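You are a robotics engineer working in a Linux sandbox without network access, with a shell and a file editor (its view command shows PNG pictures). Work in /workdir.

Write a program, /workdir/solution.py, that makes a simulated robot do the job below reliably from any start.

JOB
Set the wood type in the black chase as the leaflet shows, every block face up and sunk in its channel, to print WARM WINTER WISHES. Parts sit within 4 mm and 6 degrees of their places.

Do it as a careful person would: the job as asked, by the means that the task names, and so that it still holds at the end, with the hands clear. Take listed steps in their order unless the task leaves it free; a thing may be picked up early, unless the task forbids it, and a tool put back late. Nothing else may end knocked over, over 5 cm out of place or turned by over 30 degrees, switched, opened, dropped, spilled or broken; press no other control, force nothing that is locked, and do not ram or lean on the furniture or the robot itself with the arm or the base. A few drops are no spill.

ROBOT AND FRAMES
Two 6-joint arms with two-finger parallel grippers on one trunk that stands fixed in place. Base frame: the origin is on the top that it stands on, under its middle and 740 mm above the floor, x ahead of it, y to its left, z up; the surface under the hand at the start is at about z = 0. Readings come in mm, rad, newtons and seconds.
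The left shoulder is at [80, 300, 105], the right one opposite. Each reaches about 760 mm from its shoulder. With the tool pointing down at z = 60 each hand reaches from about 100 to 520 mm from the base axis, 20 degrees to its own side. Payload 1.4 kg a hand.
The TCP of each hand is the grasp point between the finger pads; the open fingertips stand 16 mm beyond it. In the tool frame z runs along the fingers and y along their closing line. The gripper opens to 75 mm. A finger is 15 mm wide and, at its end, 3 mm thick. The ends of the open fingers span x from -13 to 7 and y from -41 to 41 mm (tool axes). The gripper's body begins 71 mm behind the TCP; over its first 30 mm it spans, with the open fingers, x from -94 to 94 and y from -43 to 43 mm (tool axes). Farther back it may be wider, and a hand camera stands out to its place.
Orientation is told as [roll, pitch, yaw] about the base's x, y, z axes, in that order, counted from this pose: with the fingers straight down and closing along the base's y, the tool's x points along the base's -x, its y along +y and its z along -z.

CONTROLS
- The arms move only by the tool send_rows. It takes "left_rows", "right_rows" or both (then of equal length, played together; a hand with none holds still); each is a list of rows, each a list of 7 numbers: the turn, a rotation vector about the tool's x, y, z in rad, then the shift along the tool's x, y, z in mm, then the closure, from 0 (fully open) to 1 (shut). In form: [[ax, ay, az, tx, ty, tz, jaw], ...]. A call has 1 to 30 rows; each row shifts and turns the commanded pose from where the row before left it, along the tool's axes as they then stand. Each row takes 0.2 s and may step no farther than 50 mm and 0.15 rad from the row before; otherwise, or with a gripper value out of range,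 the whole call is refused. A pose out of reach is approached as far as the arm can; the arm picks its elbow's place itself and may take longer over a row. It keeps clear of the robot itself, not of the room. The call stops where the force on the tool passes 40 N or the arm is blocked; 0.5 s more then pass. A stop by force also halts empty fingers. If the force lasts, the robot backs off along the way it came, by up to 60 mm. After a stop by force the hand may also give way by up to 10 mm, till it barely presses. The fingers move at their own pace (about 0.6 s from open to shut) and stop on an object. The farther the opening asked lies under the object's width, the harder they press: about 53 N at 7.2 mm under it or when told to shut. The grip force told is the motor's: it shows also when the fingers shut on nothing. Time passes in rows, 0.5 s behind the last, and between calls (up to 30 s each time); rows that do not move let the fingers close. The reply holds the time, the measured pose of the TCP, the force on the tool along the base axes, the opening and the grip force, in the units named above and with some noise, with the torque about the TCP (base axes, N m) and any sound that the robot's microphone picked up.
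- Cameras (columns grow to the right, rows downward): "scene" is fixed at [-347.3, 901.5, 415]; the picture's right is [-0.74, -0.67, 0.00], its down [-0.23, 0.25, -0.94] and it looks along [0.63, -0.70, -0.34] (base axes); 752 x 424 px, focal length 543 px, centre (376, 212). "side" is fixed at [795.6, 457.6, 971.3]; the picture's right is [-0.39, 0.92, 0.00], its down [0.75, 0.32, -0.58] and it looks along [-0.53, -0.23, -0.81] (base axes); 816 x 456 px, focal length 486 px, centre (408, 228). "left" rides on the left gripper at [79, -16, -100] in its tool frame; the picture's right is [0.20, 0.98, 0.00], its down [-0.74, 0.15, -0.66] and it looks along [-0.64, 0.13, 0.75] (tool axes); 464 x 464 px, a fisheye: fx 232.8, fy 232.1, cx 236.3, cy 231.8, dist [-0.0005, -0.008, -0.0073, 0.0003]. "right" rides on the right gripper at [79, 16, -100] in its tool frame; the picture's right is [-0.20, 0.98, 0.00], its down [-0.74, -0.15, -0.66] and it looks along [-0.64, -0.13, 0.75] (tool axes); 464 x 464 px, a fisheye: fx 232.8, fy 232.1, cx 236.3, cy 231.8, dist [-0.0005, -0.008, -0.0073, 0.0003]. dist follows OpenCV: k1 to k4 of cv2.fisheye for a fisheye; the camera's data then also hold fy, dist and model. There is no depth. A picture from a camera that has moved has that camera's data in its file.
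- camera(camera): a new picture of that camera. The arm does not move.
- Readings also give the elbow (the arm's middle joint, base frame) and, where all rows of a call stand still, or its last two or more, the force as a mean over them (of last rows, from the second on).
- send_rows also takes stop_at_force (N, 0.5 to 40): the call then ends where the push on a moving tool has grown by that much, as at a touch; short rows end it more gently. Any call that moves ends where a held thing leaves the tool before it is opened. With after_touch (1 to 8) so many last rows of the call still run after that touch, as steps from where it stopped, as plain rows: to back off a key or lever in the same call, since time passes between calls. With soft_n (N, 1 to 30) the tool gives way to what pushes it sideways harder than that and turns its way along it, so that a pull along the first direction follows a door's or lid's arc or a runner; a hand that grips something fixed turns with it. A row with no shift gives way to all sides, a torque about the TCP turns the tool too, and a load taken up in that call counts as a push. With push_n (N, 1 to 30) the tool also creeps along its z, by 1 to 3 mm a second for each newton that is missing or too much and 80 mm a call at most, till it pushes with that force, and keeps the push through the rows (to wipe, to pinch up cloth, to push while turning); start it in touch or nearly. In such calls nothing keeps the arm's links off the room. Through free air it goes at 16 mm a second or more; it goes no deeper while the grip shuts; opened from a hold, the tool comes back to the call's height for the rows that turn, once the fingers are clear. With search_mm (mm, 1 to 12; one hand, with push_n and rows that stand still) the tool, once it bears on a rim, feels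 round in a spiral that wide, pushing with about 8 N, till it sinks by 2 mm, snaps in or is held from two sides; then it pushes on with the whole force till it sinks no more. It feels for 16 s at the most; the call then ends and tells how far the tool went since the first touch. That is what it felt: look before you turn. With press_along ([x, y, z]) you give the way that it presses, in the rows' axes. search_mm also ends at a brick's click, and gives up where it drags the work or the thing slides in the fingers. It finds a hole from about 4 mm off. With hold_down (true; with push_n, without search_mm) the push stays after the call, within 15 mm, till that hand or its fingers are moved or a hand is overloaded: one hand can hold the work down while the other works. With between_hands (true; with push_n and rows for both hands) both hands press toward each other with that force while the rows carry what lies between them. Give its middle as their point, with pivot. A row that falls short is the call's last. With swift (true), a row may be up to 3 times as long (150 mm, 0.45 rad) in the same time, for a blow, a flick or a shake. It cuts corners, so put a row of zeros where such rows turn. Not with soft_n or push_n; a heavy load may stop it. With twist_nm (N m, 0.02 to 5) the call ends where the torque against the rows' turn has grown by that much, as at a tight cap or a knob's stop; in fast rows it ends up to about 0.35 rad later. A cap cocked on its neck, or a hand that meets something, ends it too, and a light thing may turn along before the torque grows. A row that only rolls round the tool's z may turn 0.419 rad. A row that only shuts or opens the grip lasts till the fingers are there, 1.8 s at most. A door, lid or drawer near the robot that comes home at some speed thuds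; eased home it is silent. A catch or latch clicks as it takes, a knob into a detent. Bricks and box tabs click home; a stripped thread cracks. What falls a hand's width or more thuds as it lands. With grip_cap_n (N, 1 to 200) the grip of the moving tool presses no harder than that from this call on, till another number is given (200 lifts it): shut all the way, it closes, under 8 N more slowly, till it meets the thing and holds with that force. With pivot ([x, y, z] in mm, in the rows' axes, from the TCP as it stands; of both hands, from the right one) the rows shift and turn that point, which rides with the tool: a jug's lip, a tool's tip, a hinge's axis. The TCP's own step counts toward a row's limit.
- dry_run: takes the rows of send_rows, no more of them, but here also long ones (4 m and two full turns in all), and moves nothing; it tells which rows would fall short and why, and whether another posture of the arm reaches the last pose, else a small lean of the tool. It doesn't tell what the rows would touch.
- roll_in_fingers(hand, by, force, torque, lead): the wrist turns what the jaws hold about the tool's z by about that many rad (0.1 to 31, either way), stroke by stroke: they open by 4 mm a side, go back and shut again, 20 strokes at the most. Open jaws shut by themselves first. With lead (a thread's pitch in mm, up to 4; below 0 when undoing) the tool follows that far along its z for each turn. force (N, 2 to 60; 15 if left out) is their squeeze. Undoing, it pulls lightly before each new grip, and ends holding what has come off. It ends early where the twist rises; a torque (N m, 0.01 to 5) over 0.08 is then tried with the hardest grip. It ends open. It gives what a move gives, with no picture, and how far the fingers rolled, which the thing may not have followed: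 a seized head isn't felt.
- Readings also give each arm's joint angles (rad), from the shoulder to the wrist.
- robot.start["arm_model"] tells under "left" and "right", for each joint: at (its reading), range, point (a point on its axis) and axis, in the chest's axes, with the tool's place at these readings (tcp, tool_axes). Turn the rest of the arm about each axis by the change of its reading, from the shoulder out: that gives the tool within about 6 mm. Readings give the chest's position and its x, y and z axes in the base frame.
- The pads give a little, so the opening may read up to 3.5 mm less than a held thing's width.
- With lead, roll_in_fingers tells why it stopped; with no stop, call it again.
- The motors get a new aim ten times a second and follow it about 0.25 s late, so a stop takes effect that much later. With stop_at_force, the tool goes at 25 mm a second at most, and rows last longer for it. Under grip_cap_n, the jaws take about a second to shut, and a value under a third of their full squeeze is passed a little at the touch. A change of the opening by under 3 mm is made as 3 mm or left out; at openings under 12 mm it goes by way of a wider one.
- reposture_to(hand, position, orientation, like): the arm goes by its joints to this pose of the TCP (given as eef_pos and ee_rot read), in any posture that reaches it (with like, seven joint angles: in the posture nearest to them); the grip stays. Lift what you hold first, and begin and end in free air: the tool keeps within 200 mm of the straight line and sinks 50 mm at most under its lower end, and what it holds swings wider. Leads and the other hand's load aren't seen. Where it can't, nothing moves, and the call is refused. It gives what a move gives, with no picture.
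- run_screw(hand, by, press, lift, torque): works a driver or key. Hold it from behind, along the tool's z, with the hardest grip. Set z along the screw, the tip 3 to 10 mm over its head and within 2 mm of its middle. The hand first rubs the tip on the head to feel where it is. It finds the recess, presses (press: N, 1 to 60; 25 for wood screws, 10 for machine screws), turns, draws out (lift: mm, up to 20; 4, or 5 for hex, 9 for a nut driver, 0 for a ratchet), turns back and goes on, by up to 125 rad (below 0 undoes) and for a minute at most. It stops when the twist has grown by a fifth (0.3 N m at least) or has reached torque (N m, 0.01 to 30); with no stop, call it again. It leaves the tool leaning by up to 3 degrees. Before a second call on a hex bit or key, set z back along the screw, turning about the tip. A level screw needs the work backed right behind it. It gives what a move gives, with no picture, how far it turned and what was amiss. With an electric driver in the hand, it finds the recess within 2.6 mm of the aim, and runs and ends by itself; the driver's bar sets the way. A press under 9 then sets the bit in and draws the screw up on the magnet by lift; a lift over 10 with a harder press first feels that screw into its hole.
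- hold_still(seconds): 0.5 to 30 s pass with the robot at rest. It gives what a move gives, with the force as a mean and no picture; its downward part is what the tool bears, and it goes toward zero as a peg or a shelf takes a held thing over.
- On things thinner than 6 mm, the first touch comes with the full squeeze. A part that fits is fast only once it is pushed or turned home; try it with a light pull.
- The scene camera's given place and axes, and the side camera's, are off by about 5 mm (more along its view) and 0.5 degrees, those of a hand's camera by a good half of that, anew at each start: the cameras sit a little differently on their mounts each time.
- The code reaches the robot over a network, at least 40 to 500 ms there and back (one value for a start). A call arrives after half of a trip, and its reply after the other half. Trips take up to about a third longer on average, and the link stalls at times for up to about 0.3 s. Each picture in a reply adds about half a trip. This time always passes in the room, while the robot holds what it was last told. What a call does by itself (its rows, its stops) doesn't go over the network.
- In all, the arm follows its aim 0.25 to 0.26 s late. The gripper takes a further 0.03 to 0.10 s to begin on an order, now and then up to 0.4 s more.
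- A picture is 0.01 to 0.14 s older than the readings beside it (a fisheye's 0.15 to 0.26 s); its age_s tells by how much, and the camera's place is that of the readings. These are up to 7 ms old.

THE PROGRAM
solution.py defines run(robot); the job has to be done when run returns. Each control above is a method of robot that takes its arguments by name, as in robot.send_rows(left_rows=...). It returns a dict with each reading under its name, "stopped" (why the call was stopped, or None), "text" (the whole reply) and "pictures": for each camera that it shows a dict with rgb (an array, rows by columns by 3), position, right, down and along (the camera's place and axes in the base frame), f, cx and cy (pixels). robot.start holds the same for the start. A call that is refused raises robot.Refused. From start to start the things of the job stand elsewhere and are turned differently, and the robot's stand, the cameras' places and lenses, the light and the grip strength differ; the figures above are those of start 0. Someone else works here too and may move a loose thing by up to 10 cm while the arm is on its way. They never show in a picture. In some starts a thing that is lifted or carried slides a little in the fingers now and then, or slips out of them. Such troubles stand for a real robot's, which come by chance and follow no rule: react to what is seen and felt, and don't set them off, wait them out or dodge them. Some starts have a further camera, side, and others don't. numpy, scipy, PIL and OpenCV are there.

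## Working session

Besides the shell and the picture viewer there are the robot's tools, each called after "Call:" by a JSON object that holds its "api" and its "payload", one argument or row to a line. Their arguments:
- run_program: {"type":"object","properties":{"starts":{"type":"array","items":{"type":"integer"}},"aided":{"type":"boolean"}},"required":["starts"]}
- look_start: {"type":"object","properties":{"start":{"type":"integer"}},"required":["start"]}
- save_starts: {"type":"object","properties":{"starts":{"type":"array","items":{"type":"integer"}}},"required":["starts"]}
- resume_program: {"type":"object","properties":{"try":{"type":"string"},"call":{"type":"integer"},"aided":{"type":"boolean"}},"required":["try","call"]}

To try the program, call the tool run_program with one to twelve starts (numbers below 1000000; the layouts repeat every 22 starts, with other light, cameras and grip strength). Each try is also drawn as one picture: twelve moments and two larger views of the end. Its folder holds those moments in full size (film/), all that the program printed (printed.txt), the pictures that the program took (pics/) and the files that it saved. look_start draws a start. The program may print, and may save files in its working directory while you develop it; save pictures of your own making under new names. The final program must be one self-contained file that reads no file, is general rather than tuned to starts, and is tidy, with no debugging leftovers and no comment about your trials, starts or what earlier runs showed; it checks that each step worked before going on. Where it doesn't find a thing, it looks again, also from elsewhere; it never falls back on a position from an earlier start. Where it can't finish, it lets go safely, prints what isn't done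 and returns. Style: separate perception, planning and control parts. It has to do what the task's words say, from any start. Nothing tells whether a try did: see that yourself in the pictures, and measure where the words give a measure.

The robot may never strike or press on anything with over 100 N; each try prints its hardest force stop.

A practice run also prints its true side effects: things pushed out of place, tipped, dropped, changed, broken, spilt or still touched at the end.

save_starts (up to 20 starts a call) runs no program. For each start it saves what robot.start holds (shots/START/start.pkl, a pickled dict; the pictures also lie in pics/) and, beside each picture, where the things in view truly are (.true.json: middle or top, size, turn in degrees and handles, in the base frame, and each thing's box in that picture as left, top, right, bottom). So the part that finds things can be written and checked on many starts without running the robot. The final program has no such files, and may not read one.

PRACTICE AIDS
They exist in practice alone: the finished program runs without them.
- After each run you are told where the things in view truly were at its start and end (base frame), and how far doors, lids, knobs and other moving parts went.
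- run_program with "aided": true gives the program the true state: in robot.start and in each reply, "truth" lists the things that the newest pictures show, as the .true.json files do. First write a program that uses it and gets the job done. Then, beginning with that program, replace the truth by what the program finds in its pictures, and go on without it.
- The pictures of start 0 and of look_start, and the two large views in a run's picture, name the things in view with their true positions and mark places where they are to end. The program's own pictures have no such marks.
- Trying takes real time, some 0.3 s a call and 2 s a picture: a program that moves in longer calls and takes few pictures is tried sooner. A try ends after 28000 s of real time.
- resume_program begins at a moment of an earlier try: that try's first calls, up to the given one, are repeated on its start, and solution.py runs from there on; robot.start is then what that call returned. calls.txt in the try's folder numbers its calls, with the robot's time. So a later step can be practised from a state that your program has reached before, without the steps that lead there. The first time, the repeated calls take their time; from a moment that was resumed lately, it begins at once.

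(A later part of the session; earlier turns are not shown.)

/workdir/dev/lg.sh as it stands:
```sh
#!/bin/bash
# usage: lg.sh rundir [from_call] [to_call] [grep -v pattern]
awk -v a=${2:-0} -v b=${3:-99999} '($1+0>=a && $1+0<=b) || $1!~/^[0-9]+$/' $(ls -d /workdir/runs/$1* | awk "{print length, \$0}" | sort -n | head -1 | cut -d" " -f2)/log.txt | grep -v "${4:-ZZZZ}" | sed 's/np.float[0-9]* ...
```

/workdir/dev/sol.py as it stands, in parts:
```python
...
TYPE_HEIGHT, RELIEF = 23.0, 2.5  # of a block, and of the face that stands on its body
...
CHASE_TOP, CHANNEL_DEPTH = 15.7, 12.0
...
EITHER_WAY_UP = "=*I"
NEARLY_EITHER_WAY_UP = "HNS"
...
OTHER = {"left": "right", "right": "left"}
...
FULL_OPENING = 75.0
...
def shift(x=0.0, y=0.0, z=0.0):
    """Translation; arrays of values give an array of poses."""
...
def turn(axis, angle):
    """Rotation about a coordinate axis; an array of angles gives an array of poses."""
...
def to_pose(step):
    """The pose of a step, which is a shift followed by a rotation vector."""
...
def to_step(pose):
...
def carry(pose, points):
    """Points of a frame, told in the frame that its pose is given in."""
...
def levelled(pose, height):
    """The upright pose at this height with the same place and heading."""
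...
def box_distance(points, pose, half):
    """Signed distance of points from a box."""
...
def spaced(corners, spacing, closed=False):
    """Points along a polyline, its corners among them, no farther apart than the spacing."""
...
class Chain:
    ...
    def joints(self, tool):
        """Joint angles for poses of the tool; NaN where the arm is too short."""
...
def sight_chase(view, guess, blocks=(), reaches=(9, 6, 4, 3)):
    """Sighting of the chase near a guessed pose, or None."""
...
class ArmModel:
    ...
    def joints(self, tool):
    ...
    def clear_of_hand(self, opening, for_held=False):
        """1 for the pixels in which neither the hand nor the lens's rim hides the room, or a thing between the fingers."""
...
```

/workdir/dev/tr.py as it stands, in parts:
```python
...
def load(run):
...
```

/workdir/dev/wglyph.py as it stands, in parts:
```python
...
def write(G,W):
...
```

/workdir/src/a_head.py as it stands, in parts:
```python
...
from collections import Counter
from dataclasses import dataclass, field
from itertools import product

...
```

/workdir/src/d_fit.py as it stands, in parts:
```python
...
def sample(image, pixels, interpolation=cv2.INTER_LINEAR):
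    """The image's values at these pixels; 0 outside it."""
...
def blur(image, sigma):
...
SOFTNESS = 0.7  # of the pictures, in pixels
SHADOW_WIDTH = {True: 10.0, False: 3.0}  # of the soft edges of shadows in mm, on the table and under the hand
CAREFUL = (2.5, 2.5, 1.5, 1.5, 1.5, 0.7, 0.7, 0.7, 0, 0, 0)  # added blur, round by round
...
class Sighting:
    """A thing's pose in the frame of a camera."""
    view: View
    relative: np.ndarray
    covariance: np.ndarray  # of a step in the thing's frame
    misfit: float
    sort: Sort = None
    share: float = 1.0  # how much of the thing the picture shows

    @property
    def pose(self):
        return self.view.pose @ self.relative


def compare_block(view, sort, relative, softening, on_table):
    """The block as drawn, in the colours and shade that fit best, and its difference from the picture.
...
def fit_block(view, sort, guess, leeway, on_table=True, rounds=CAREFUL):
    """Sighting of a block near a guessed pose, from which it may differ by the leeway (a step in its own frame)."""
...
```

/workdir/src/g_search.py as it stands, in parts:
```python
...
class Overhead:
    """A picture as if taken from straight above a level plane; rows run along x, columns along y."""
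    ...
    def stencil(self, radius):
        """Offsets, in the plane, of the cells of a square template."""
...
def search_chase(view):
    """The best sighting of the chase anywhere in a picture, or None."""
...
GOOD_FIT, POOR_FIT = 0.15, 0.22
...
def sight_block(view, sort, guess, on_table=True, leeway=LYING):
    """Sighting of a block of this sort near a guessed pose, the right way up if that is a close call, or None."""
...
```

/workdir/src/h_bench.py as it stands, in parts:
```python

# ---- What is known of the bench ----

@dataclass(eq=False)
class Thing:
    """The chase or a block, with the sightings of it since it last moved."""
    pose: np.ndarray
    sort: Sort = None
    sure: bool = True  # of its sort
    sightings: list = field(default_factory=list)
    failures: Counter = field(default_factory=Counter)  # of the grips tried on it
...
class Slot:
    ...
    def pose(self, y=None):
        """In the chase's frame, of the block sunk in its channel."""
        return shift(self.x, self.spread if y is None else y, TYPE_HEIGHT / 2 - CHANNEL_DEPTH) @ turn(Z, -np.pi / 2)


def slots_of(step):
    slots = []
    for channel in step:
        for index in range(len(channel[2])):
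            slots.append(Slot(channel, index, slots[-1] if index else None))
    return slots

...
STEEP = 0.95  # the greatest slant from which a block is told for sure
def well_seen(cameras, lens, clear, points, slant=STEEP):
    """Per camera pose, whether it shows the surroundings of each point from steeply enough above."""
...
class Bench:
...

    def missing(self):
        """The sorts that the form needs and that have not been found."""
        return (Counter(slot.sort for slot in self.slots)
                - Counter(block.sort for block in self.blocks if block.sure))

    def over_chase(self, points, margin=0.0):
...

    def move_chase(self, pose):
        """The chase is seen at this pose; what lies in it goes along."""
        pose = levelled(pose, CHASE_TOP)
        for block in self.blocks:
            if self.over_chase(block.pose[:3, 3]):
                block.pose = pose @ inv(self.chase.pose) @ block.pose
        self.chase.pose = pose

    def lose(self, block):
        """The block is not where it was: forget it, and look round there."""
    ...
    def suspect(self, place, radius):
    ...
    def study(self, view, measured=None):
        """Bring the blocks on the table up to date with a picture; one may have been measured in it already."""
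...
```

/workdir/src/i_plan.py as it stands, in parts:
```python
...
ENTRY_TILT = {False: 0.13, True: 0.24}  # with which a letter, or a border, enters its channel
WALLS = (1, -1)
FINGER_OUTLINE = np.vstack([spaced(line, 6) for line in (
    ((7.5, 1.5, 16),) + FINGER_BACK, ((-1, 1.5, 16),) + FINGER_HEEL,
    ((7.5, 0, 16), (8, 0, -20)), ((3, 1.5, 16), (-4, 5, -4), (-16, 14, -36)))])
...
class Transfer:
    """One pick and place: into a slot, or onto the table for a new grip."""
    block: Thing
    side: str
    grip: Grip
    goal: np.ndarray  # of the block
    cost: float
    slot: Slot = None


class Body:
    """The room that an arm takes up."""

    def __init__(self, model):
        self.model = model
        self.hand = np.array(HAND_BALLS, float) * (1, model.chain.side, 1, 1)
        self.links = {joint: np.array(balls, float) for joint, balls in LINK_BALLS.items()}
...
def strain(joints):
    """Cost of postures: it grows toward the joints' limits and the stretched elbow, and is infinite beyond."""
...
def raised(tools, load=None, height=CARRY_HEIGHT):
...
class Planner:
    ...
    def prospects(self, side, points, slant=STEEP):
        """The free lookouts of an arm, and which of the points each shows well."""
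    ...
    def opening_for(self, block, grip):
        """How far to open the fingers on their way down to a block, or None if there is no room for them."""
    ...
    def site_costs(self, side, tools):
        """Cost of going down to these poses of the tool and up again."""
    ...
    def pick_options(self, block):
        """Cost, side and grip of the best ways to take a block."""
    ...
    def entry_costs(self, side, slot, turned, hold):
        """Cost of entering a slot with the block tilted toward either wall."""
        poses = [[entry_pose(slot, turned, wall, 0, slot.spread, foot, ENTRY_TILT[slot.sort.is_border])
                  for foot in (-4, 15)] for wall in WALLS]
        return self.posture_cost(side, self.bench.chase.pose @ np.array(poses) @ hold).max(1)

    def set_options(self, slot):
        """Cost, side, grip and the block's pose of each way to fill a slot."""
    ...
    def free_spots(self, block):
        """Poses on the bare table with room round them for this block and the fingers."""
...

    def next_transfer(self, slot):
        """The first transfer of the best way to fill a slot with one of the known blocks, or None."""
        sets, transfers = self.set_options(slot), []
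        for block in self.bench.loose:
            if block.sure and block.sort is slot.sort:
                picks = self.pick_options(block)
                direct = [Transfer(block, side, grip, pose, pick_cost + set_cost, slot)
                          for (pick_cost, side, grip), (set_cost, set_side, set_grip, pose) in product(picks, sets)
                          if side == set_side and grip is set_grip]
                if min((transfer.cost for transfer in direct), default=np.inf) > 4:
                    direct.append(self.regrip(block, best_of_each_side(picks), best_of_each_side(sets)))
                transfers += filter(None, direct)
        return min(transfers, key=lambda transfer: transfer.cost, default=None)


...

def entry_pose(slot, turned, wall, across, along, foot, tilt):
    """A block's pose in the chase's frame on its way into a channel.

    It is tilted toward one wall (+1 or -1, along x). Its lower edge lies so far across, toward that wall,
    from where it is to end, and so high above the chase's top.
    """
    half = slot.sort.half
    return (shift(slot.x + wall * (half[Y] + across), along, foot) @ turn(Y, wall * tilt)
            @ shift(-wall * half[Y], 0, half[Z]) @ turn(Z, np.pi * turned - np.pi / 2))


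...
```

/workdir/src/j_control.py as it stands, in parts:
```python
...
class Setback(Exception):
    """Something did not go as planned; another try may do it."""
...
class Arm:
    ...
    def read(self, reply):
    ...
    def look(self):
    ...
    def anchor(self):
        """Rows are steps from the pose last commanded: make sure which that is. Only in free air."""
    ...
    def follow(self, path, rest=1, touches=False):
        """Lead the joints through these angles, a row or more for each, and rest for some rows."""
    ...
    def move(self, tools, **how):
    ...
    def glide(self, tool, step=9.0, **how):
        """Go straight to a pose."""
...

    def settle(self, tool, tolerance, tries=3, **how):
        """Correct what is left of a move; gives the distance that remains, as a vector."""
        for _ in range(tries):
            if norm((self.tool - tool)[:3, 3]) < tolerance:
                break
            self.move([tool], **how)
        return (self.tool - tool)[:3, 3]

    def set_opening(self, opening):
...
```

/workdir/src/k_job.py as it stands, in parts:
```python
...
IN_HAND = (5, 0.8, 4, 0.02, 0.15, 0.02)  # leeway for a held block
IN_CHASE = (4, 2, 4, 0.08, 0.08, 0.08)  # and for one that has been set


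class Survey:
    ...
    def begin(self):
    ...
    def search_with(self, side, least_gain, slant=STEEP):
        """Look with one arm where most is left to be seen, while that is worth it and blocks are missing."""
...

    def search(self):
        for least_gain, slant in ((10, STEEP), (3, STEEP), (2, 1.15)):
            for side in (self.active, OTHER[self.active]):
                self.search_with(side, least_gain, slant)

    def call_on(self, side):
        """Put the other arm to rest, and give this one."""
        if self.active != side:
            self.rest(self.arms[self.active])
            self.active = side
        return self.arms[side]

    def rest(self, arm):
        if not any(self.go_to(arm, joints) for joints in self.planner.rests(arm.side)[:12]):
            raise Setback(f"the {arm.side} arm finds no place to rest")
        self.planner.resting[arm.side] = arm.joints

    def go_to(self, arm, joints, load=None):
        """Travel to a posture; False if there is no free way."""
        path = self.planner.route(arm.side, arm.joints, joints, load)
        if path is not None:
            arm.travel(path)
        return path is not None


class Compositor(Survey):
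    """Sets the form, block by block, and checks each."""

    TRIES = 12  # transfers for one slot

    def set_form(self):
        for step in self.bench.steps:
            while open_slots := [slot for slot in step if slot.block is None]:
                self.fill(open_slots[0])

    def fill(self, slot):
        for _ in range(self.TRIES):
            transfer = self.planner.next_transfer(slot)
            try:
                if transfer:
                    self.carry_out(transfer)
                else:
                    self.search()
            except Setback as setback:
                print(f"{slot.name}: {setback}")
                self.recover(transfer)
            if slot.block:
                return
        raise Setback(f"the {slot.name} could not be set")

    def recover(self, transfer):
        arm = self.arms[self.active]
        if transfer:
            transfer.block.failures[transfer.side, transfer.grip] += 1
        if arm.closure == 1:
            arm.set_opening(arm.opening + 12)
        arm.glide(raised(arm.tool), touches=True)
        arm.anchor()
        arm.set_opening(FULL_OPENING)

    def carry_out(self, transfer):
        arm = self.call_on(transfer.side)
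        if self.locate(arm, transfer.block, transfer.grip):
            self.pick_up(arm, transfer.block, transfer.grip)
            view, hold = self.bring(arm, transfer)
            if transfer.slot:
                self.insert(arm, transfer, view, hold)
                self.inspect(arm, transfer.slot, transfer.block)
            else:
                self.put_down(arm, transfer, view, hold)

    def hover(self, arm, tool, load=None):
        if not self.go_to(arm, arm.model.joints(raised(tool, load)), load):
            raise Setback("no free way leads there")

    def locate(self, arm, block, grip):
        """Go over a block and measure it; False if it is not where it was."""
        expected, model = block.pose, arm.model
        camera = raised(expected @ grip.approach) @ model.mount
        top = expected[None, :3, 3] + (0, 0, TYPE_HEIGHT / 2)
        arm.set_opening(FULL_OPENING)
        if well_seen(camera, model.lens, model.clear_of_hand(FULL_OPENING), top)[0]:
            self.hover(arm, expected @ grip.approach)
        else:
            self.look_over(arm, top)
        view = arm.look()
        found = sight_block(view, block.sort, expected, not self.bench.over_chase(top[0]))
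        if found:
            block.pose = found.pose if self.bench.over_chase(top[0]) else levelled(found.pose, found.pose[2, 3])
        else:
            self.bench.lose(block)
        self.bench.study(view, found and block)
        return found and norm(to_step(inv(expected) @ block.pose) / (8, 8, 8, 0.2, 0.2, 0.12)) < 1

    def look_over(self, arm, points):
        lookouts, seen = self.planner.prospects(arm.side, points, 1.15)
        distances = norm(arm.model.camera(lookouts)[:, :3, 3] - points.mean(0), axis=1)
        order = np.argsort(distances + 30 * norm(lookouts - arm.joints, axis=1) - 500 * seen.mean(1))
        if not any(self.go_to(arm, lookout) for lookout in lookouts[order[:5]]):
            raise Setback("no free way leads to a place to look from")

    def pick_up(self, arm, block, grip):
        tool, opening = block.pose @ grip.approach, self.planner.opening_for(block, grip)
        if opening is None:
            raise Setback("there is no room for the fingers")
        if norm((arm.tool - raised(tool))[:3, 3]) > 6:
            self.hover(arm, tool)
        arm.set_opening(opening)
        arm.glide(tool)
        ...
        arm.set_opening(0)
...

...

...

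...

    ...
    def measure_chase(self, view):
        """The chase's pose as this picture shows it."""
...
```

```bash
cd /workdir/dev; ./lg.sh 010_start12 141 171 "PLAN"; ./lg.sh 010_start1 83 94 "PLAN"
```

```text
 141 382.2 mv r 33 [391. -58. 67.] err [0.2 2.2 0. ] [ 1 7 -13 6 7 -1] F [-0.9, -1.3, 0.8] w 32.8 
 142 382.2 held (-1.6 -0.3 0.8 | -0.5 3.2 -0.6)
 142 382.2 chase ((0.0), (0.28), '(-1.5 1.9 0.9 | -0.3 0.4 0.5)')
 143 384.5 mv r 4 [389. -54. 49.] err [0.3 0.1 0.4] [ 0 3 -6 6 0 -1] F [2.0, 1.4, 1.1] w 32.8 
 144 388.3 mv r 14 [391. -53. 34.] err [1.6 1.3 0.1] [ 1 4 -8 0 -2 -2] F [-6.2, -4.4, -0.9] w 32.8 T
 145 389.6 mv r 2 [391. -57. 34.] err [1.3 2.1 0.4] [ 2 3 -7 -2 0 -1] F [3.7, 5.2, 1.0] w 32.8 T
 146 391.4 open 46.0 45.8
 147 392.9 mv r 4 [391. -57. 56.] err [ 1.5 0.4 -0.6] [-3 6 -8 2 4 -3] F [-0.3, -0.7, -3.1] w 45.8 
 148 394.3 open 75.0 74.8
 149 394.3 chase ((0.03), (0.32), '(1.5 -1.1 1.1 | -0.1 0.2 -0.4)')
 149 394.3 sight * ((0.197), (1.0), '(-2.7 1.7 7.5 | -3.0 2.6 -2.9)')
 149 394.3 SETBACK <run_path>.Setback: the block does not sit right
 150 396.1 mv r 2 [391. -57. 57.] err [ 0.4 0. -0.1] [-1 1 -2 1 0 -1] F [0.8, 1.3, -1.0] w 74.8 T
 151 397.1 open 75.0 74.8
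 151 397.1 open 75.0 74.8
 152 399.9 mv r 4 [390. -64. 58.] err [ 0.3 -0.7 -0.3] [ 0 2 -1 2 -2 -7] F [4.3, 3.6, 0.0] w 74.8 
 153 399.9 sight * ((0.127), (1.0), '(4.4 -0.0 -4.2 | 3.4 -3.8 2.2)')
 154 402.2 open 52.0 51.9
 155 403.9 mv r 4 [391. -60. 35.] err [-0.3 0.3 2.3] [ 0 -6 0 2 2 0] F [-0.5, -0.5, 0.6] w 51.9 
 156 405.1 mv r 1 [391. -61. 35.] err [ 0.3 -0.4 2.1] [ 0 -6 1 1 -2 -5] F [0.2, -0.1, 1.6] w 51.9 T
 157 406.2 mv r 1 [391. -60. 35.] err [ 0. -0.1 2. ] [-1 -5 0 2 2 -1] F [-0.7, -0.1, 1.7] w 51.9 T
 158 407.6 open 0 32.5
 159 409.3 mv r 5 [389. -61. 68.] err [-1.6 -0.7 -0.2] [ 1 -8 13 -7 -1 4] F [-0.8, -0.3, -3.5] w 32.5 
 160 411.3 mv r 4 [391. -62. 68.] err [-0. -0.6 0.5] [-2 -6 7 -5 1 -2] F [-4.6, -3.1, -1.6] w 32.5 
 161 411.3 held (-0.7 -0.2 -1.6 | -1.1 5.3 -0.6)
 161 411.3 chase ((0.0), (0.34), '(-1.1 1.3 0.4 | -0.3 0.2 0.4)')
 162 413.5 mv r 4 [391. -59. 51.] err [ 1.3 -1.3 -1.1] [ -5 9 -10 9 2 -3] F [1.4, 0.8, 1.8] w 32.5 
 163 414.6 mv r 1 [391. -58. 50.] err [ 1.2 -1. -1.5] [-4 7 -5 3 1 -2] F [4.1, 3.1, 0.1] w 32.5 
 164 415.8 mv r 1 [391. -58. 50.] err [ 1.1 -0.9 -1.5] [-4 7 -5 3 1 -2] F [3.3, 2.2, 0.2] w 32.5 
 165 416.9 mv r 1 [391. -58. 50.] err [ 1.1 -0.9 -1.5] [-4 7 -5 3 1 -2] F [3.1, 2.7, 0.1] w 32.5 
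 166 420.7 mv r 14 [391. -57. 37.] err [0.3 0.1 0.5] [ 2 -7 10 -10 -5 1] F [-3.5, -2.2, -0.3] w 32.5 T
 167 422.1 mv r 2 [391. -61. 36.] err [ 0.4 1.8 -0.4] [ 1 -2 4 -10 4 -3] F [4.0, 3.8, -0.1] w 32.5 T
 168 423.8 open 46.0 45.6
 169 425.4 mv r 4 [391. -61. 56.] err [ 0.7 -1. -1.9] [-3 4 2 -3 0 -1] F [-0.6, 0.2, -2.9] w 45.6 
 170 426.7 open 75.0 74.5
 171 426.7 chase ((0.01), (0.43), '(1.3 -0.9 1.0 | -0.1 0.3 -0.3)')
 171 426.7 sight * None
 171 426.7 SETBACK <run_path>.Setback: the block that was set cannot be made out
 83 226.5 mv l 18 [228. 152. 67.] err [-1.4 0.8 -0.6] [-3 -2 3 3 3 1] F [1.9, -1.2, 0.1] w 16.0 
 84 226.5 held (0.1 -0.1 1.2 | -0.0 0.2 -0.4)
 84 226.5 chase ((0.02), (0.56), '(0.4 -3.4 0.9 | -0.3 0.1 -0.1)')
 85 228.8 mv l 4 [234. 148. 49.] err [ 0.8 0. -0.5] [ 0 4 -2 0 2 5] F [-0.6, -0.6, 1.4] w 16.0 
 86 229.9 mv l 1 [233. 148. 48.] err [ 0.2 0.1 -1. ] [ 3 1 3 -5 -3 1] F [2.1, -2.3, -0.4] w 16.0 
 87 231.0 mv l 1 [232. 148. 48.] err [-1.3 0.2 -1.4] [-2 3 4 -1 0 -3] F [0.4, -0.8, -2.9] w 16.0 
 88 232.2 mv l 1 [233. 148. 48.] err [ 0. 0.2 -1. ] [ 1 2 2 -3 1 0] F [-1.5, 0.2, -2.1] w 16.0 
 89 235.9 mv l 14 [230. 145. 37.] err [ 0.2 -3.1 3.1] [ 1 -9 -4 -1 -15 -2] F [3.4, 0.7, 3.6] w 15.8 T
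 90 237.0 mv l 1 [230. 145. 37.] err [ 0.6 -3.3 2.3] [ -2 -6 -3 -5 -10 0] F [-0.1, 2.2, 2.8] w 15.8 T
 91 238.1 open 29.0 28.8
 92 239.6 mv l 4 [230. 146. 57.] err [-0.3 0.1 -1.2] [-3 6 0 0 3 -1] F [1.0, 0.2, -2.8] w 28.8 
 93 241.2 open 75.0 74.5
 94 241.2 chase ((0.01), (0.56), '(0.2 0.7 0.8 | -0.2 0.1 0.1)')
 94 241.2 sight = None
 94 241.2 SETBACK <run_path>.Setback: the block that was set cannot be made out
```

View /workdir/view/a.png

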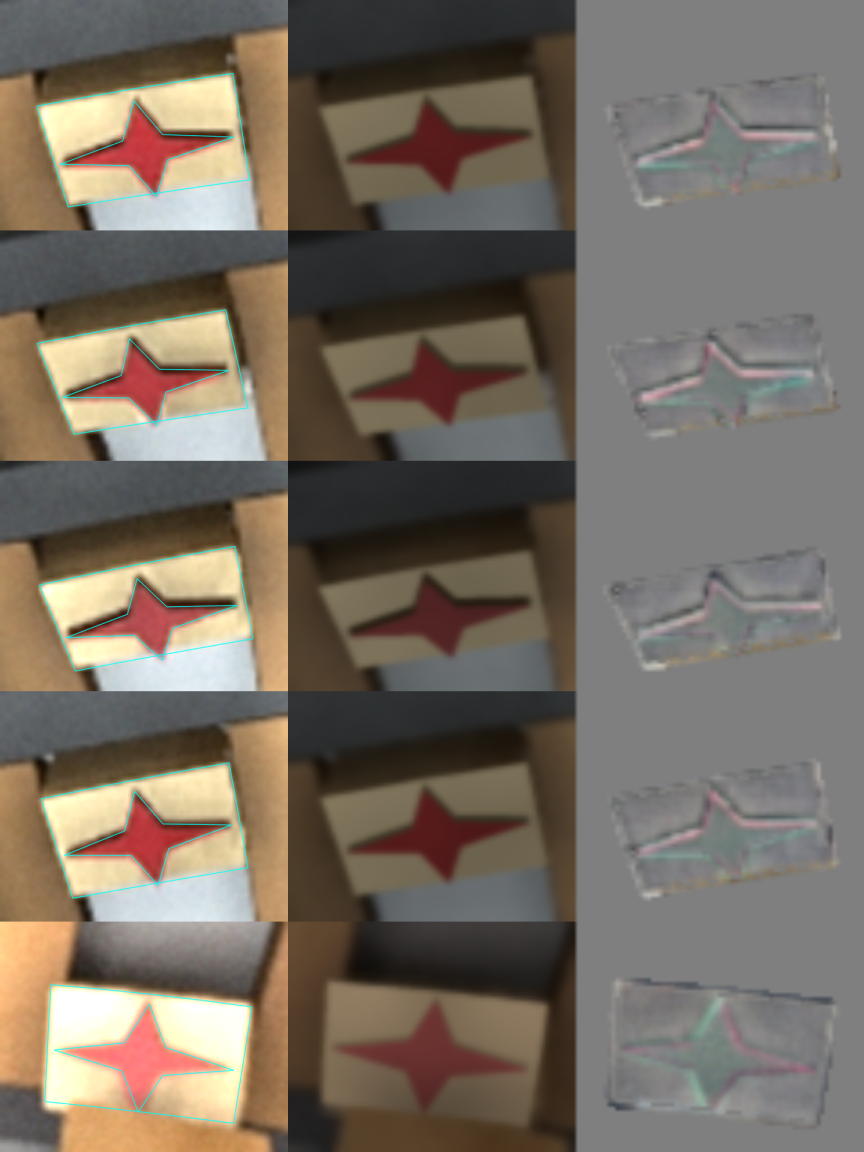

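```bash
cd /workdir; python3 -c "
import json
d=json.load(open('shots/0/pics/000_side.true.json')); print({k:(v if k!='things' else len(v)) for k,v in d.items()})
for t in d['things']: print({k:v for k,v in t.items() if k!='box'})
" | cut -c1-220; ls runs/010_start12 runs/010_start12/film
```

```text
{'time_s': 0.0, 'things': 16}
{'name': 'diamond border block', 'centre': [473.0, 450.0, 12.0], 'size': [190.0, 17.0, 23.0], 'yaw': 95.0, 'tilt': 0, 'foot_top_z': [0.0, 23.0]}
{'name': 'diamond border block', 'centre': [554.0, -57.0, 12.0], 'size': [190.0, 17.0, 23.0], 'yaw': -165.0, 'tilt': 0, 'foot_top_z': [0.0, 23.0]}
{'name': 'star block', 'centre': [79.0, 70.0, 12.0], 'size': [22.0, 34.0, 23.0], 'yaw': 171.0, 'tilt': 0, 'foot_top_z': [0.0, 23.0]}
{'name': 'letter w block', 'centre': [216.0, -87.0, 12.0], 'size': [44.0, 34.0, 23.0], 'yaw': 107.0, 'tilt': 0, 'foot_top_z': [0.0, 23.0]}
{'name': 'letter a block', 'centre': [159.0, -198.0, 12.0], 'size': [30.0, 34.0, 23.0], 'yaw': 152.0, 'tilt': 0, 'foot_top_z': [0.0, 23.0]}
{'name': 'letter r block', 'centre': [353.0, 381.0, 12.0], 'size': [29.0, 34.0, 23.0], 'yaw': -140.0, 'tilt': 0, 'foot_top_z': [0.0, 23.0]}
{'name': 'letter m block', 'centre': [155.0, 391.0, 12.0], 'size': [41.0, 34.0, 23.0], 'yaw': 106.0, 'tilt': 0, 'foot_top_z': [0.0, 23.0]}
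{'name': 'star block', 'centre': [301.0, 32.0, 12.0], 'size': [22.0, 34.0, 23.0], 'yaw': 167.0, 'tilt': 0, 'foot_top_z': [0.0, 23.0]}
{'name': 'letter w block', 'centre': [437.0, 632.0, 12.0], 'size': [44.0, 34.0, 23.0], 'yaw': 71.0, 'tilt': 0, 'foot_top_z': [0.0, 23.0]}
{'name': 'letter i block', 'centre': [156.0, 11.0, 12.0], 'size': [16.0, 34.0, 23.0], 'yaw': 41.0, 'tilt': 0, 'foot_top_z': [0.0, 23.0]}
{'name': 'letter n block', 'centre': [404.0, -95.0, 12.0], 'size': [34.0, 34.0, 23.0], 'yaw': -114.0, 'tilt': 0, 'foot_top_z': [0.0, 23.0]}
{'name': 'letter t block', 'centre': [134.0, -107.0, 12.0], 'size': [29.0, 34.0, 23.0], 'yaw': 67.0, 'tilt': 0, 'foot_top_z': [0.0, 23.0]}
{'name': 'letter e block', 'centre': [262.0, 366.0, 12.0], 'size': [26.0, 34.0, 23.0], 'yaw': -81.0, 'tilt': 0, 'foot_top_z': [0.0, 23.0]}
{'name': 'letter r block', 'centre': [299.0, 481.0, 12.0], 'size': [29.0, 34.0, 23.0], 'yaw': 14.0, 'tilt': 0, 'foot_top_z': [0.0, 23.0]}
{'name': 'letter w block', 'centre': [188.0, 458.0, 12.0], 'size': [44.0, 34.0, 23.0], 'yaw': 35.0, 'tilt': 0, 'foot_top_z': [0.0, 23.0]}
{'name': 'letter i block', 'centre': [269.0, 635.0, 12.0], 'size': [16.0, 34.0, 23.0], 'yaw': 7.0, 'tilt': 0, 'foot_top_z': [0.0, 23.0]}
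runs/010_start12:
calls.txt
film
film.png
log.txt
pics
printed.txt
solution.py
trace.pkl

runs/010_start12/film:
00_0s.png
01_26s.png
02_55s.png
03_74s.png
04_108s.png
05_138s.png
06_176s.png
07_214s.png
08_273s.png
09_320s.png
10_405s.png
11_455s.png
```

View /workdir/start0/pics/000_side.png

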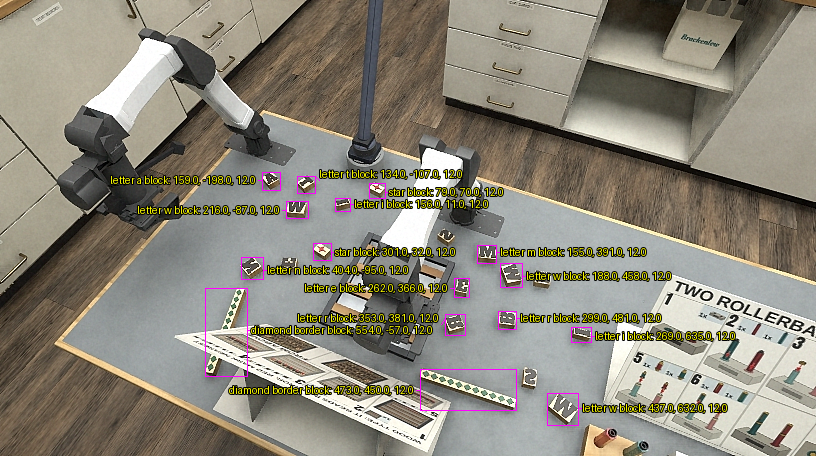

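```bash
cd /workdir && python3 - <<'E'
import re
def sub(path,a,b):
    s=open(path).read(); assert a in s,(path,a); open(path,'w').write(s.replace(a,b))
sub('src/d_fit.py','{True: 10.0, False: 3.0}','{True: 10.0, False: 4.0}')
sub('src/a_head.py','import dataclass, field','import dataclass, field, replace')
# ---- perception
s=open('src/g_search.py').read()
s+='''
def sight_loosely(view, sort, guess, leeway, slips):
    """Sighting of a block off the table that is near a guessed pose, or has slipped from it by one of these steps."""
    found = sight_block(view, sort, guess, False, leeway)
    if found is None or found.misfit > GOOD_FIT:
        trials = [fit_block(view, sort, guess @ to_pose(np.array(slip, float)), leeway, False, CAREFUL[:6]) for slip in slips]
        trials = sorted(filter(None, trials), key=lambda trial: trial.misfit)[:2]
        trials = [found] + [sight_block(view, sort, trial.pose, False, leeway) for trial in trials]
        found = min(filter(None, trials), key=lambda trial: trial.misfit, default=None)
    return found


def face_guesses(view, sort, height, wanted):
    """Level poses at which the face of a block of this sort may lie, at about this height; wanted tells where to look."""
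    plan = Overhead(view, height, 1.5, 1.3 * (view.pose[2, 3] - height))
    face = np.zeros(np.int32(sort.half[1::-1] * 8), np.float32)
    cv2.fillPoly(face, [np.int32((outline + sort.half[:2]) * 4) for outline in sort.outlines], 1)
    face, light, known = blur(face, 4), np.log(plan.image[..., 0] + plan.image[..., 1]), np.float32(plan.known)
    best, angles = np.zeros(light.shape), np.zeros(light.shape)
    for angle in np.arange(0, np.pi * (1 if sort.name in EITHER_WAY_UP else 2), 3.5 / norm(sort.half[:2])):
        local = plan.stencil(norm(sort.half[:2])) @ turn(Z, angle)[:2, :2]
        inside = np.float32((np.abs(local) < sort.half[:2] - 0.7).all(-1))
        ink = sample(face, (local + sort.half[:2]) * 4)
        ink = (ink - np.average(ink, weights=inside)) * inside
        count, total, squares, match = (cv2.filter2D(image * known, -1, kernel, borderType=cv2.BORDER_CONSTANT) for
                                        image, kernel in ((1, inside), (light, inside), (light ** 2, inside), (light, ink)))
        spread = np.maximum(squares - total ** 2 / np.maximum(count, 1), 0) + 0.01 * inside.sum()
        score = -match / np.sqrt(spread) / norm(ink) * (count > 0.9 * inside.sum())
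        best, angles = np.maximum(best, score), np.where(score > best, angle, angles)
    best, guesses = best * wanted(plan.points), []
    while best.max() > 0.35 and len(guesses) < 5:
        place = plan.points.reshape(-1, 3)[best.argmax()]
        guesses.append(shift(*place) @ turn(Z, angles.flat[best.argmax()]) @ shift(z=-sort.half[Z]))
        best[norm(plan.points - place, axis=-1) < 8] = 0
    return guesses
'''
open('src/g_search.py','w').write(s)
# ---- bench
sub('src/h_bench.py','''    def missing(self):''','''    @property
    def strays(self):
        """The blocks that lie on the chase and are not set."""
        return [block for block in self.loose if self.over_chase(block.pose[:3, 3], 8)]

    def missing(self):''')
sub('src/h_bench.py','''    def move_chase(self, pose):
        """The chase is seen at this pose; what lies in it goes along."""
        pose = levelled(pose, CHASE_TOP)
        for block in self.blocks:
            if self.over_chase(block.pose[:3, 3]):
                block.pose = pose @ inv(self.chase.pose) @ block.pose
        self.chase.pose = pose
''','''    def measure_chase(self, view, held=None):
        """The chase's pose as this picture shows it, or else as it was; what lies in it is moved along."""
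        found = sight_chase(view, self.chase.pose, self.blocks) or search_chase(view)
        if found is None:
            return self.chase.pose
        pose = levelled(found.pose, CHASE_TOP)
        for block in self.blocks:
            if block is not held and self.over_chase(block.pose[:3, 3]):
                block.pose = pose @ inv(self.chase.pose) @ block.pose
        self.chase.pose = pose
        return found.pose

    def measure_in_chase(self, view, block, chase):
        """Bring a block on the chase up to date; chase is its pose in this picture. False if the block is not seen."""
        found = sight_loosely(view, block.sort, chase @ inv(self.chase.pose) @ block.pose, IN_CHASE, SLIPS_IN_CHASE)
        if found:
            block.pose = self.chase.pose @ inv(chase) @ found.pose
        return found is not None

    def study_chase(self, view):
        """Look for missing blocks that lie on the chase or lean on it."""
        def vacant(points):
            gaps = [norm((points - block.pose[:3, 3])[..., :2], axis=-1) for block in self.strays]
            return self.over_chase(points, 25) & (np.min(gaps + [np.full(points.shape[:-1], np.inf)], 0) > 15)

        for sort in self.missing():
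            found = [sight_block(view, sort, guess, False, ASKEW) for height in (30, 42)
                     for guess in face_guesses(view, sort, height, vacant)]
            for sighting in sorted(filter(None, found), key=lambda sighting: sighting.misfit):
                if sighting.misfit < GOOD_FIT and all(norm((sighting.pose - block.pose)[:3, 3]) > 12 for block in self.blocks):
                    self.blocks.append(Thing(sighting.pose, sort))
                    break
''')
sub('src/h_bench.py','''# ---- What is known of the bench ----
''','''# ---- What is known of the bench ----

IN_CHASE = (4, 2, 4, 0.08, 0.08, 0.08)  # leeway for a block that has been set
ASKEW = (6, 6, 6, 0.3, 0.3, 0.2)  # and for one that has fallen
SLIPS_IN_CHASE = ([(along, 0, 0, 0, 0, 0) for along in (4, -4, 8, -8)]
                  + [(0, way * 2, 6, way * 0.3, 0, 0) for way in (1, -1)] + [(0, 0, 6, 0, way * 0.3, 0) for way in (1, -1)]
                  + [(0, 0, 6, 0, way * 0.06, 0) for way in (1, -1)] + [(0, 0, CHANNEL_DEPTH, 0, 0, 0)])

''')
sub('src/h_bench.py','''        return shift(self.x, self.spread if y is None else y, TYPE_HEIGHT / 2 - CHANNEL_DEPTH) @ turn(Z, -np.pi / 2)
''','''        return shift(self.x, self.spread if y is None else y, TYPE_HEIGHT / 2 - CHANNEL_DEPTH) @ turn(Z, -np.pi / 2)

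    def holds(self, pose):
        """Whether a block at this pose in the chase's frame is sunk here, face up and the right way round."""
        offset = inv(self.pose()) @ pose
        upright = abs(offset[2, X]) < min(0.14, 3 / self.sort.half[X]) and abs(offset[2, Y]) < 0.14 and offset[2, Z] > 0
        right_way = offset[0, X] > 0 or self.sort.name in EITHER_WAY_UP + NEARLY_EITHER_WAY_UP
        return upright and right_way and (np.abs(offset[:3, 3]) < (10, 2.8, 3.3)).all()
''')
# ---- plan
sub('src/i_plan.py','''    slot: Slot = None


class Body''','''    slot: Slot = None
    hold: np.ndarray = None  # as it has turned out, while the block is in the fingers

    @property
    def load(self):
        return None if self.hold is None else (self.block.sort, inv(self.hold))


class Body''')
sub('src/i_plan.py','''        poses = [[entry_pose(slot, turned, wall, 0, slot.spread, foot, ENTRY_TILT[slot.sort.is_border])''','''        poses = [[entry_pose(slot, turned, wall, 0, slot.spread, foot, ENTRY_TILT[slot.sort.is_border], 0)''')
sub('src/i_plan.py','''        sets, transfers = self.set_options(slot), []
        for block in self.bench.loose:
''','''        sets, transfers, strays = self.set_options(slot), [], self.bench.strays
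        if [block.sort for block in strays] not in ([], [slot.sort]):
            return self.aside(strays[-1], self.pick_options(strays[-1])[:6])
        for block in strays or self.bench.loose:
''')
sub('src/i_plan.py','''    def next_transfer(self, slot):''','''    def aside(self, block, picks):
        """The best transfer of a block to a free spot near it, or None."""
        spots, crowding = self.free_spots(block)
        transfers = []
        for pick_cost, side, grip in picks:
            rough = crowding + norm((spots - block.pose)[:, :2, 3], axis=1) / 200
            order = np.argsort(rough + strain(self.models[side].joints(spots @ grip.hold)))[:300]
            costs = pick_cost + rough[order] + self.site_costs(side, spots[order] @ grip.hold)
            if np.isfinite(costs).any():
                transfers.append(Transfer(block, side, grip, spots[order[costs.argmin()]], costs.min()))
        return min(transfers, key=lambda transfer: transfer.cost, default=None)

    def next_transfer(self, slot):''')
s=open('src/i_plan.py').read()
s=s[:s.index('def entry_pose')]+'''def entry_pose(slot, turned, wall, across, along, foot, tilt, pitch):
    """A block's pose in the chase's frame on its way into a channel.

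    It is tilted toward one wall (+1 or -1, along x) and pitched toward the -y end. Its lowest corner lies so far
    across, toward that wall, from where it is to end, and so high above the chase's top.
    """
    half = slot.sort.half
    return (shift(slot.x + wall * (half[Y] + across), along - half[X], foot) @ turn(X, pitch) @ turn(Y, wall * tilt)
            @ shift(-wall * half[Y], half[X], half[Z]) @ turn(Z, np.pi * turned - np.pi / 2))


def entry_moves(slot, beside):
    """The ways down to the channel, into it and along it, as across, along, foot, tilt, pitch.

    The free stretch of the channel begins at beside. The block dips its lower edge into the channel, slides to the
    wall and straightens along it, so that it finds its way although the arm is less exact than the channel's play.
    A block that fills its channel first feels for the -y end, or for its neighbour there.
    """
    tilt, start, snug = ENTRY_TILT[slot.sort.is_border], beside + slot.sort.half[X] + 4, slot.packed - OVERREACH
    pitch, along = 0.04 * slot.sort.is_border, snug + 1.5 if slot.closes_line else start
    down = [(-3, start, 22, tilt / 2, pitch)] + [(-3, start, foot, tilt, pitch) for foot in (15, 9, 4.5)]
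    if slot.sort.is_border:
        dip = [(-3, start, 0, tilt, pitch), (-3, start, -4, tilt, pitch), (-3, start, -4, tilt, pitch),
               (-3, (start + along) / 2, -4, tilt, pitch), (-3, along, -4, tilt, pitch), (-3, along, -4, tilt, pitch),
               (-3, along, -4, tilt, pitch / 2)]
    else:
        dip = [(-3, (start + along) / 2, 4.5, tilt, 0), (-3, along, 4.5, tilt, 0), (-3, along, 4, tilt, 0),
               (-3, along, 0, tilt, 0)]
    sink = [(across, along, foot, tilt * part, 0) for across, foot, part in (
        (-3, -3.5, 1), (-3, -3.5, 1), (0, -3.7, 1), (3, -3.7, 1), (3, -3.7, 1), (3, -3.7, 0.6), (3, -3.7, 0.3),
        (3, -4, 0), (2.5, -6, 0), (1.5, -8, 0), (0, -9, 0))]
    ends = [slot.spread] if slot.closes_line else [(along + snug) / 2, snug, snug, slot.packed - 1]
    return down, dip + sink, [(0, end, -9, 0, 0) for end in ends]
'''
s=s.replace('WALLS = (1, -1)\n','WALLS = (1, -1)\nOVERREACH = 4.5  # by which a block is pushed beyond where it has to meet another\n')
open('src/i_plan.py','w').write(s)
# ---- control
sub('src/j_control.py','''    def settle(self, tool, tolerance, tries=3, **how):
        """Correct what is left of a move; gives the distance that remains, as a vector."""
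        for _ in range(tries):
            if norm((self.tool - tool)[:3, 3]) < tolerance:
                break
            self.move([tool], **how)
''','''    def settle(self, tool, tolerance, tries=2):
        """Correct what is left of a move; gives the distance that remains, as a vector."""
        goal = aim = self.model.joints(tool)
        for _ in range(tries):
            if norm((self.tool - tool)[:3, 3]) < tolerance:
                break
            aim = aim + 0.4 * (goal - self.joints)
            self.follow([aim], touches=True)
''')
s=open('src/k_job.py').read()
a=s.index('    def search(self):'); b=s.index('    def call_on')
s=s[:a]+'''    def search(self):
        for least_gain, slant in ((10, STEEP), (3, STEEP), (2, 1.15)):
            for side in (self.active, OTHER[self.active]):
                self.search_with(side, least_gain, slant)

    def search_again(self):
        """Look for what has gone missing: where it may have got to, on the chase, and at last everywhere."""
        bench = self.bench
        self.search()
        for x, y in product((55, -55), (45, -45)):
            if bench.missing():
                for view in self.views_of(carry(bench.chase.pose, [(x + s, y + t, 15) for s in (-60, 60) for t in (-55, 55)]), 1):
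                    bench.study_chase(view)
        if bench.missing():
            bench.suspect(bench.chase.pose[:3, 3], np.inf)
            self.search()

    def views_of(self, points, count, sides=None):
        """Pictures of these points, one after another, each from a new place."""
        for side in sides or (self.active, OTHER[self.active]):
            lookouts, seen = self.planner.prospects(side, points, 1.15)
            rays = self.models[side].camera(lookouts)[:, :3, 3] - points.mean(0)
            costs = norm(rays, axis=1) + norm(rays[:, :2], axis=1) / 2 - 500 * seen.mean(1)
            costs[seen.mean(1) < 0.5] = np.inf
            for _ in range(count + 4):
                if count == 0 or not np.isfinite(costs).any():
                    break
                arm = self.call_on(side)
                best = (costs + 30 * norm(lookouts - arm.joints, axis=1)).argmin()
                costs[norm(lookouts - lookouts[best], axis=1) < 0.7] = np.inf
                if self.go_to(arm, lookouts[best]):
                    count -= 1
                    yield arm.look()

'''+s[b:]
s=s.replace('''        if not any(self.go_to(arm, joints) for joints in self.planner.rests(arm.side)[:12]):
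            raise Setback(f"the {arm.side} arm finds no place to rest")
''','''        rests = self.planner.rests(arm.side)
        while len(rests) and not self.go_to(arm, rests[0]):
            rests = rests[norm(rests[:, :3] - rests[0, :3], axis=1) > 0.3]
''')
s=s.replace('''IN_CHASE = (4, 2, 4, 0.08, 0.08, 0.08)  # and for one that has been set
''','''SLIPS_IN_HAND = ([(along, 0, 0, 0, 0, 0) for along in (4, -4, 8, -8)] + [(0, 0, down, 0, 0, 0) for down in (-4, -8)]
                 + [(0, 0, -2, 0, angle, 0) for angle in (0.1, -0.1, 0.25, -0.25, 0.5, -0.5)])
CROSSWISE = [1, 0, 2, 4, 3, 5]  # reorders these for a block that is held by its ends
''')
s=s[:s.index('class Compositor')]+'''class Compositor(Survey):
    """Sets the form, block by block, and checks each."""

    TRIES = 12  # transfers for one slot

    def set_form(self):
        for _ in range(3):
            for step in self.bench.steps:
                open_slots = [slot for slot in step if slot.block is None]
                for slot in open_slots:
                    self.fill(slot)
                if open_slots and not step[0].sort.is_border:
                    self.justify(step)
            if self.proof():
                return
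        raise Setback("the form does not stay as it was set")

    def fill(self, slot):
        for _ in range(self.TRIES):
            transfer = self.planner.next_transfer(slot)
            try:
                if transfer:
                    self.carry_out(transfer)
                else:
                    self.search_again()
            except Setback as setback:
                print(f"{slot.name}: {setback}; trying again")
                self.recover(transfer)
            if slot.block:
                return
        raise Setback(f"the {slot.name} could not be set")

    def carry_out(self, transfer):
        arm = self.call_on(transfer.side)
        if self.locate(arm, transfer.block, transfer.grip):
            self.pick_up(arm, transfer)
            if transfer.slot:
                self.insert(arm, transfer)
                self.inspect(arm, transfer.slot, transfer.block)
            else:
                self.put_down(arm, transfer)

    def recover(self, transfer):
        """After a setback: get the hand clear and empty, with no block dropped."""
        arm = self.arms[self.active]
        if transfer:
            transfer.block.failures[transfer.side, transfer.grip] += 1
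        for _ in range(4):
            try:
                load = transfer and transfer.load
                if not load and arm.closure == 1:
                    arm.set_opening(arm.opening + 12)
                arm.glide(raised(arm.tool, load), touches=True)
                arm.anchor()
                if load and arm.opening > EMPTY:
                    self.set_aside(arm, transfer)
                elif load:
                    transfer.block.pose, transfer.hold = arm.tool @ load[1], None
                    self.bench.lose(transfer.block)
                return arm.set_opening(FULL_OPENING)
            except Setback as setback:
                print(f"While clearing the hand: {setback}")
        raise Setback("the hand cannot be cleared")

    def set_aside(self, arm, transfer):
        transfer.block.pose = arm.tool @ inv(transfer.hold)
        aside = self.planner.aside(transfer.block, [(0, arm.side, replace(transfer.grip, hold=transfer.hold))])
        if aside is None:
            raise Setback("there is no free spot for the block")
        transfer.goal = aside.goal
        self.put_down(arm, transfer)

    def hover(self, arm, tool, load=None):
        if not self.go_to(arm, arm.model.joints(raised(tool, load)), load):
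            raise Setback("no free way leads there")

    # ---- Taking a block ----

    def locate(self, arm, block, grip):
        """Go over a block and measure it; False if it is not where it was."""
        bench, expected, model = self.bench, block.pose, arm.model
        camera = raised(expected @ grip.approach) @ model.mount
        top = carry(expected, [(0, 0, TYPE_HEIGHT / 2)])
        arm.set_opening(FULL_OPENING)
        view = None
        if not well_seen(camera, model.lens, model.clear_of_hand(FULL_OPENING), top)[0]:
            view = next(self.views_of(top, 1, [arm.side]), None)
        if view is None:
            self.hover(arm, expected @ grip.approach)
            view = arm.look()
        if bench.over_chase(top[0], 8):
            found = sight_loosely(view, block.sort, expected, IN_CHASE, SLIPS_IN_CHASE)
            block.pose = found.pose if found else expected
        else:
            found = sight_block(view, block.sort, expected)
            block.pose = levelled(found.pose, found.pose[2, 3]) if found else expected
        if not found:
            bench.lose(block)
        bench.study(view, found and block)
        return found and norm(to_step(inv(expected) @ block.pose) / (8, 8, 8, 0.2, 0.2, 0.12)) < 1

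    def take_hold(self, arm, block, grip):
        """Lower the fingers round a block and shut them; gives the tool's pose in the block's frame."""
        tool, opening = block.pose @ grip.approach, self.planner.opening_for(block, grip)
        if opening is None:
            raise Setback("there is no room for the fingers")
        if norm((arm.tool - raised(tool))[:3, 3]) > 6:
            self.hover(arm, tool)
        arm.set_opening(opening)
        arm.glide(tool, touches=self.bench.over_chase(tool[:3, 3]))
        if norm(arm.settle(tool, 2)) > 4:
            raise Setback("the fingers did not get down beside the block")
        arm.set_opening(0)
        self.check_hold(arm, grip)
        return grip.hold @ shift(*(inv(tool) @ arm.tool)[:3, 3] * (1, 0, 1))

    def pick_up(self, arm, transfer):
        transfer.hold = self.take_hold(arm, transfer.block, transfer.grip)
        transfer.block.sightings = []
        arm.glide(raised(arm.tool, transfer.load), rest=0)
        self.check_hold(arm, transfer.grip)

    @staticmethod
    def check_hold(arm, grip):
        if not -4.5 < arm.opening - grip.width < 2:
            raise Setback("the block is not in the fingers")

    def bring(self, arm, transfer):
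        """Carry the block over its goal and measure how it sits in the fingers; gives the picture, and whether it could."""
        block = transfer.block
        self.hover(arm, transfer.goal @ transfer.hold, transfer.load)
        self.check_hold(arm, transfer.grip)
        view = arm.look()
        tool, axes = arm.model.tool(view.joints), np.s_[:] if transfer.grip.width == block.sort.depth else CROSSWISE
        found = sight_loosely(replace(view, clear=arm.model.clear_of_hand(arm.opening, True)), block.sort,
                              tool @ inv(transfer.hold), np.array(IN_HAND)[axes], np.array(SLIPS_IN_HAND)[:, axes])
        if found:
            flipped = (inv(found.pose) @ tool @ inv(transfer.hold))[0, X] < 0
            transfer.hold = inv(found.pose @ turn(Z, np.pi * flipped)) @ tool
        block.pose = tool @ inv(transfer.hold)
        return view, found is not None

    # ---- Putting it down ----

    def put_down(self, arm, transfer):
        block = transfer.block
        view, _ = self.bring(arm, transfer)
        self.bench.study(view, block)
        outline = carry(transfer.goal, spaced(block.sort.corners[:4], 8, closed=True)) + (0, 0, 5)
        if any(box_distance(outline, *other.box).min() < 8 for other in self.bench.blocks if other is not block):
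            raise Setback("the spot for the block is taken")
        tool = transfer.goal @ transfer.hold
        arm.glide(shift(z=3) @ tool)
        arm.glide(shift(z=-0.5) @ tool, touches=True)
        block.pose, transfer.hold = levelled(arm.tool @ inv(transfer.hold), TYPE_HEIGHT / 2), None
        self.release(arm, transfer.grip)

    @staticmethod
    def release(arm, grip):
        arm.set_opening(grip.width + 12)
        arm.glide(raised(arm.tool), rest=0, touches=True)
        arm.set_opening(FULL_OPENING)

    def insert(self, arm, transfer):
        bench, slot, block = self.bench, transfer.slot, transfer.block
        turned = (inv(bench.chase.pose) @ transfer.goal)[1, X] > 0
        for attempt in range(3):
            view, seen = self.bring(arm, transfer)
            if not seen:
                raise Setback("the block in the fingers cannot be made out")
            chase = bench.measure_chase(view, block)
            goal, transfer.goal = transfer.goal, bench.chase.pose @ slot.pose() @ turn(Z, np.pi * turned)
            costs = self.planner.entry_costs(arm.side, slot, turned, transfer.hold)
            if not np.isfinite(costs).any():
                raise Setback("the block cannot be set as it is held")
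            if norm((goal - transfer.goal)[:3, 3]) > 10:
                continue
            wall = WALLS[costs.argmin() if attempt != 1 or np.isinf(costs).any() else 1 - costs.argmin()]
            beside = -slot.channel_end
            if slot.before:
                beside = (inv(bench.chase.pose) @ slot.before.block.pose)[1, 3] + slot.before.sort.half[X]
            down, enter, close_up = ([chase @ entry_pose(slot, turned, wall, *move) @ transfer.hold for move in moves]
                                     for moves in entry_moves(slot, beside))
            arm.move(down, touches=slot.before is not None)
            arm.settle(down[-1], 1.6)
            arm.move(enter, touches=True)
            if (arm.tool - enter[-1])[2, 3] < 3:
                arm.move(close_up, touches=True)
                place = inv(chase) @ arm.tool @ inv(transfer.hold)
                block.pose = bench.chase.pose @ slot.pose(max(place[1, 3], slot.packed)) @ turn(Z, np.pi * turned)
                transfer.hold = None
                return self.release(arm, transfer.grip)
            arm.glide(raised(arm.tool, transfer.load), touches=True)
        raise Setback("the block does not go in")

    # ---- Checking and finishing ----

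    def inspect(self, arm, slot, block):
        """Look whether the block sits in its slot; if it does not seem to, look from elsewhere too."""
        bench, seen = self.bench, False
        for view in chain([arm.look()], self.views_of(block.pose[None, :3, 3], 2)):
            if bench.measure_in_chase(view, block, bench.measure_chase(view)):
                if slot.holds(inv(bench.chase.pose) @ block.pose):
                    slot.block = block
                    return
                if seen:
                    break
                seen = True
        if not seen:
            bench.lose(block)
        raise Setback("the block does not sit in its place")

    def justify(self, line):
        """Share out a line's slack: slide its second half to the far end."""
        slot = line[len(line) // 2]
        slack = slot.channel_end - line[-1].packed - line[-1].sort.half[X]
        for _, side, grip in [option for option in self.planner.pick_options(slot.block) if option[2].sets][:3]:
            try:
                arm = self.call_on(side)
                self.hover(arm, slot.block.pose @ grip.approach)
                view = arm.look()
                self.bench.measure_in_chase(view, slot.block, self.bench.measure_chase(view))
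                self.take_hold(arm, slot.block, grip)
                start, along = arm.tool, self.bench.chase.pose[:3, Y]
                pushes = (slack / 2, slack, slack + OVERREACH, slack + OVERREACH, slack + 1)
                arm.move([shift(*along * push) @ start for push in pushes], touches=True)
                self.release(arm, grip)
                for other in line[len(line) // 2:]:
                    place = inv(self.bench.chase.pose) @ other.block.pose
                    other.block.pose = self.bench.chase.pose @ shift(y=other.packed + slack - place[1, 3]) @ place
                return
            except Setback as setback:
                print(f"Spacing the line: {setback}; trying again")
                self.recover(None)

    def proof(self):
        """Look over the whole form; a block that does not sit right is to be set anew, with the rest of its line."""
        bench, unproven = self.bench, list(self.bench.slots)
        for slot in bench.slots:
            if slot in unproven:
                line = [other.block.pose[:3, 3] for other in unproven if other.x == slot.x]
                for view in self.views_of(np.array(line[:3]), 3):
                    chase = bench.measure_chase(view)
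                    for other in unproven[:]:
                        top = carry(other.block.pose, [(0, 0, TYPE_HEIGHT / 2)])
                        if (well_seen(view.pose, view.lens, view.clear, top, 1.15)[0]
                                and bench.measure_in_chase(view, other.block, chase)
                                and other.holds(inv(bench.chase.pose) @ other.block.pose)):
                            unproven.remove(other)
                    if slot not in unproven:
                        break
        for slot in bench.slots:
            if slot in unproven or (slot.before and slot.before.block is None):
                slot.block = None
        return not unproven

    def stand_clear(self):
        arm = self.arms[self.active]
        if arm.opening > EMPTY and arm.closure == 1:
            return
        self.rest(arm)


def run(robot):
    compositor = Compositor(robot)
    try:
        compositor.begin()
        compositor.set_form()
        print("The form is set.")
    except Setback as setback:
        slots = compositor.bench.slots if compositor.bench else []
        print(f"Not done: {setback}. Still open: {', '.join(slot.name for slot in slots if not slot.block) or 'all'}.")
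    if compositor.planner:
        compositor.stand_clear()
'''
s=s.replace('CROSSWISE = [1,','EMPTY = 9.0  # fingers that shut farther hold nothing\nCROSSWISE = [1,')
open('src/k_job.py','w').write(s)
sub('src/a_head.py','from itertools import product','from itertools import chain, product')
E
grep -n "chain" src/*.py | grep -v "\.chain\|self.chain" | head -20
```

```text
src/a_head.py:8:from itertools import chain, product
src/i_plan.py:154:        tools = (shift(*chain.root[:2]) @ turn(Z, azimuth) @ shift(radius, 0, height) @ turn(Y, np.pi - lean)
src/i_plan.py:156:        joints = chain.joints(tools)
src/j_control.py:26:    def __init__(self, chain):
src/k_job.py:354:        for view in chain([arm.look()], self.views_of(block.pose[None, :3, 3], 2)):
```

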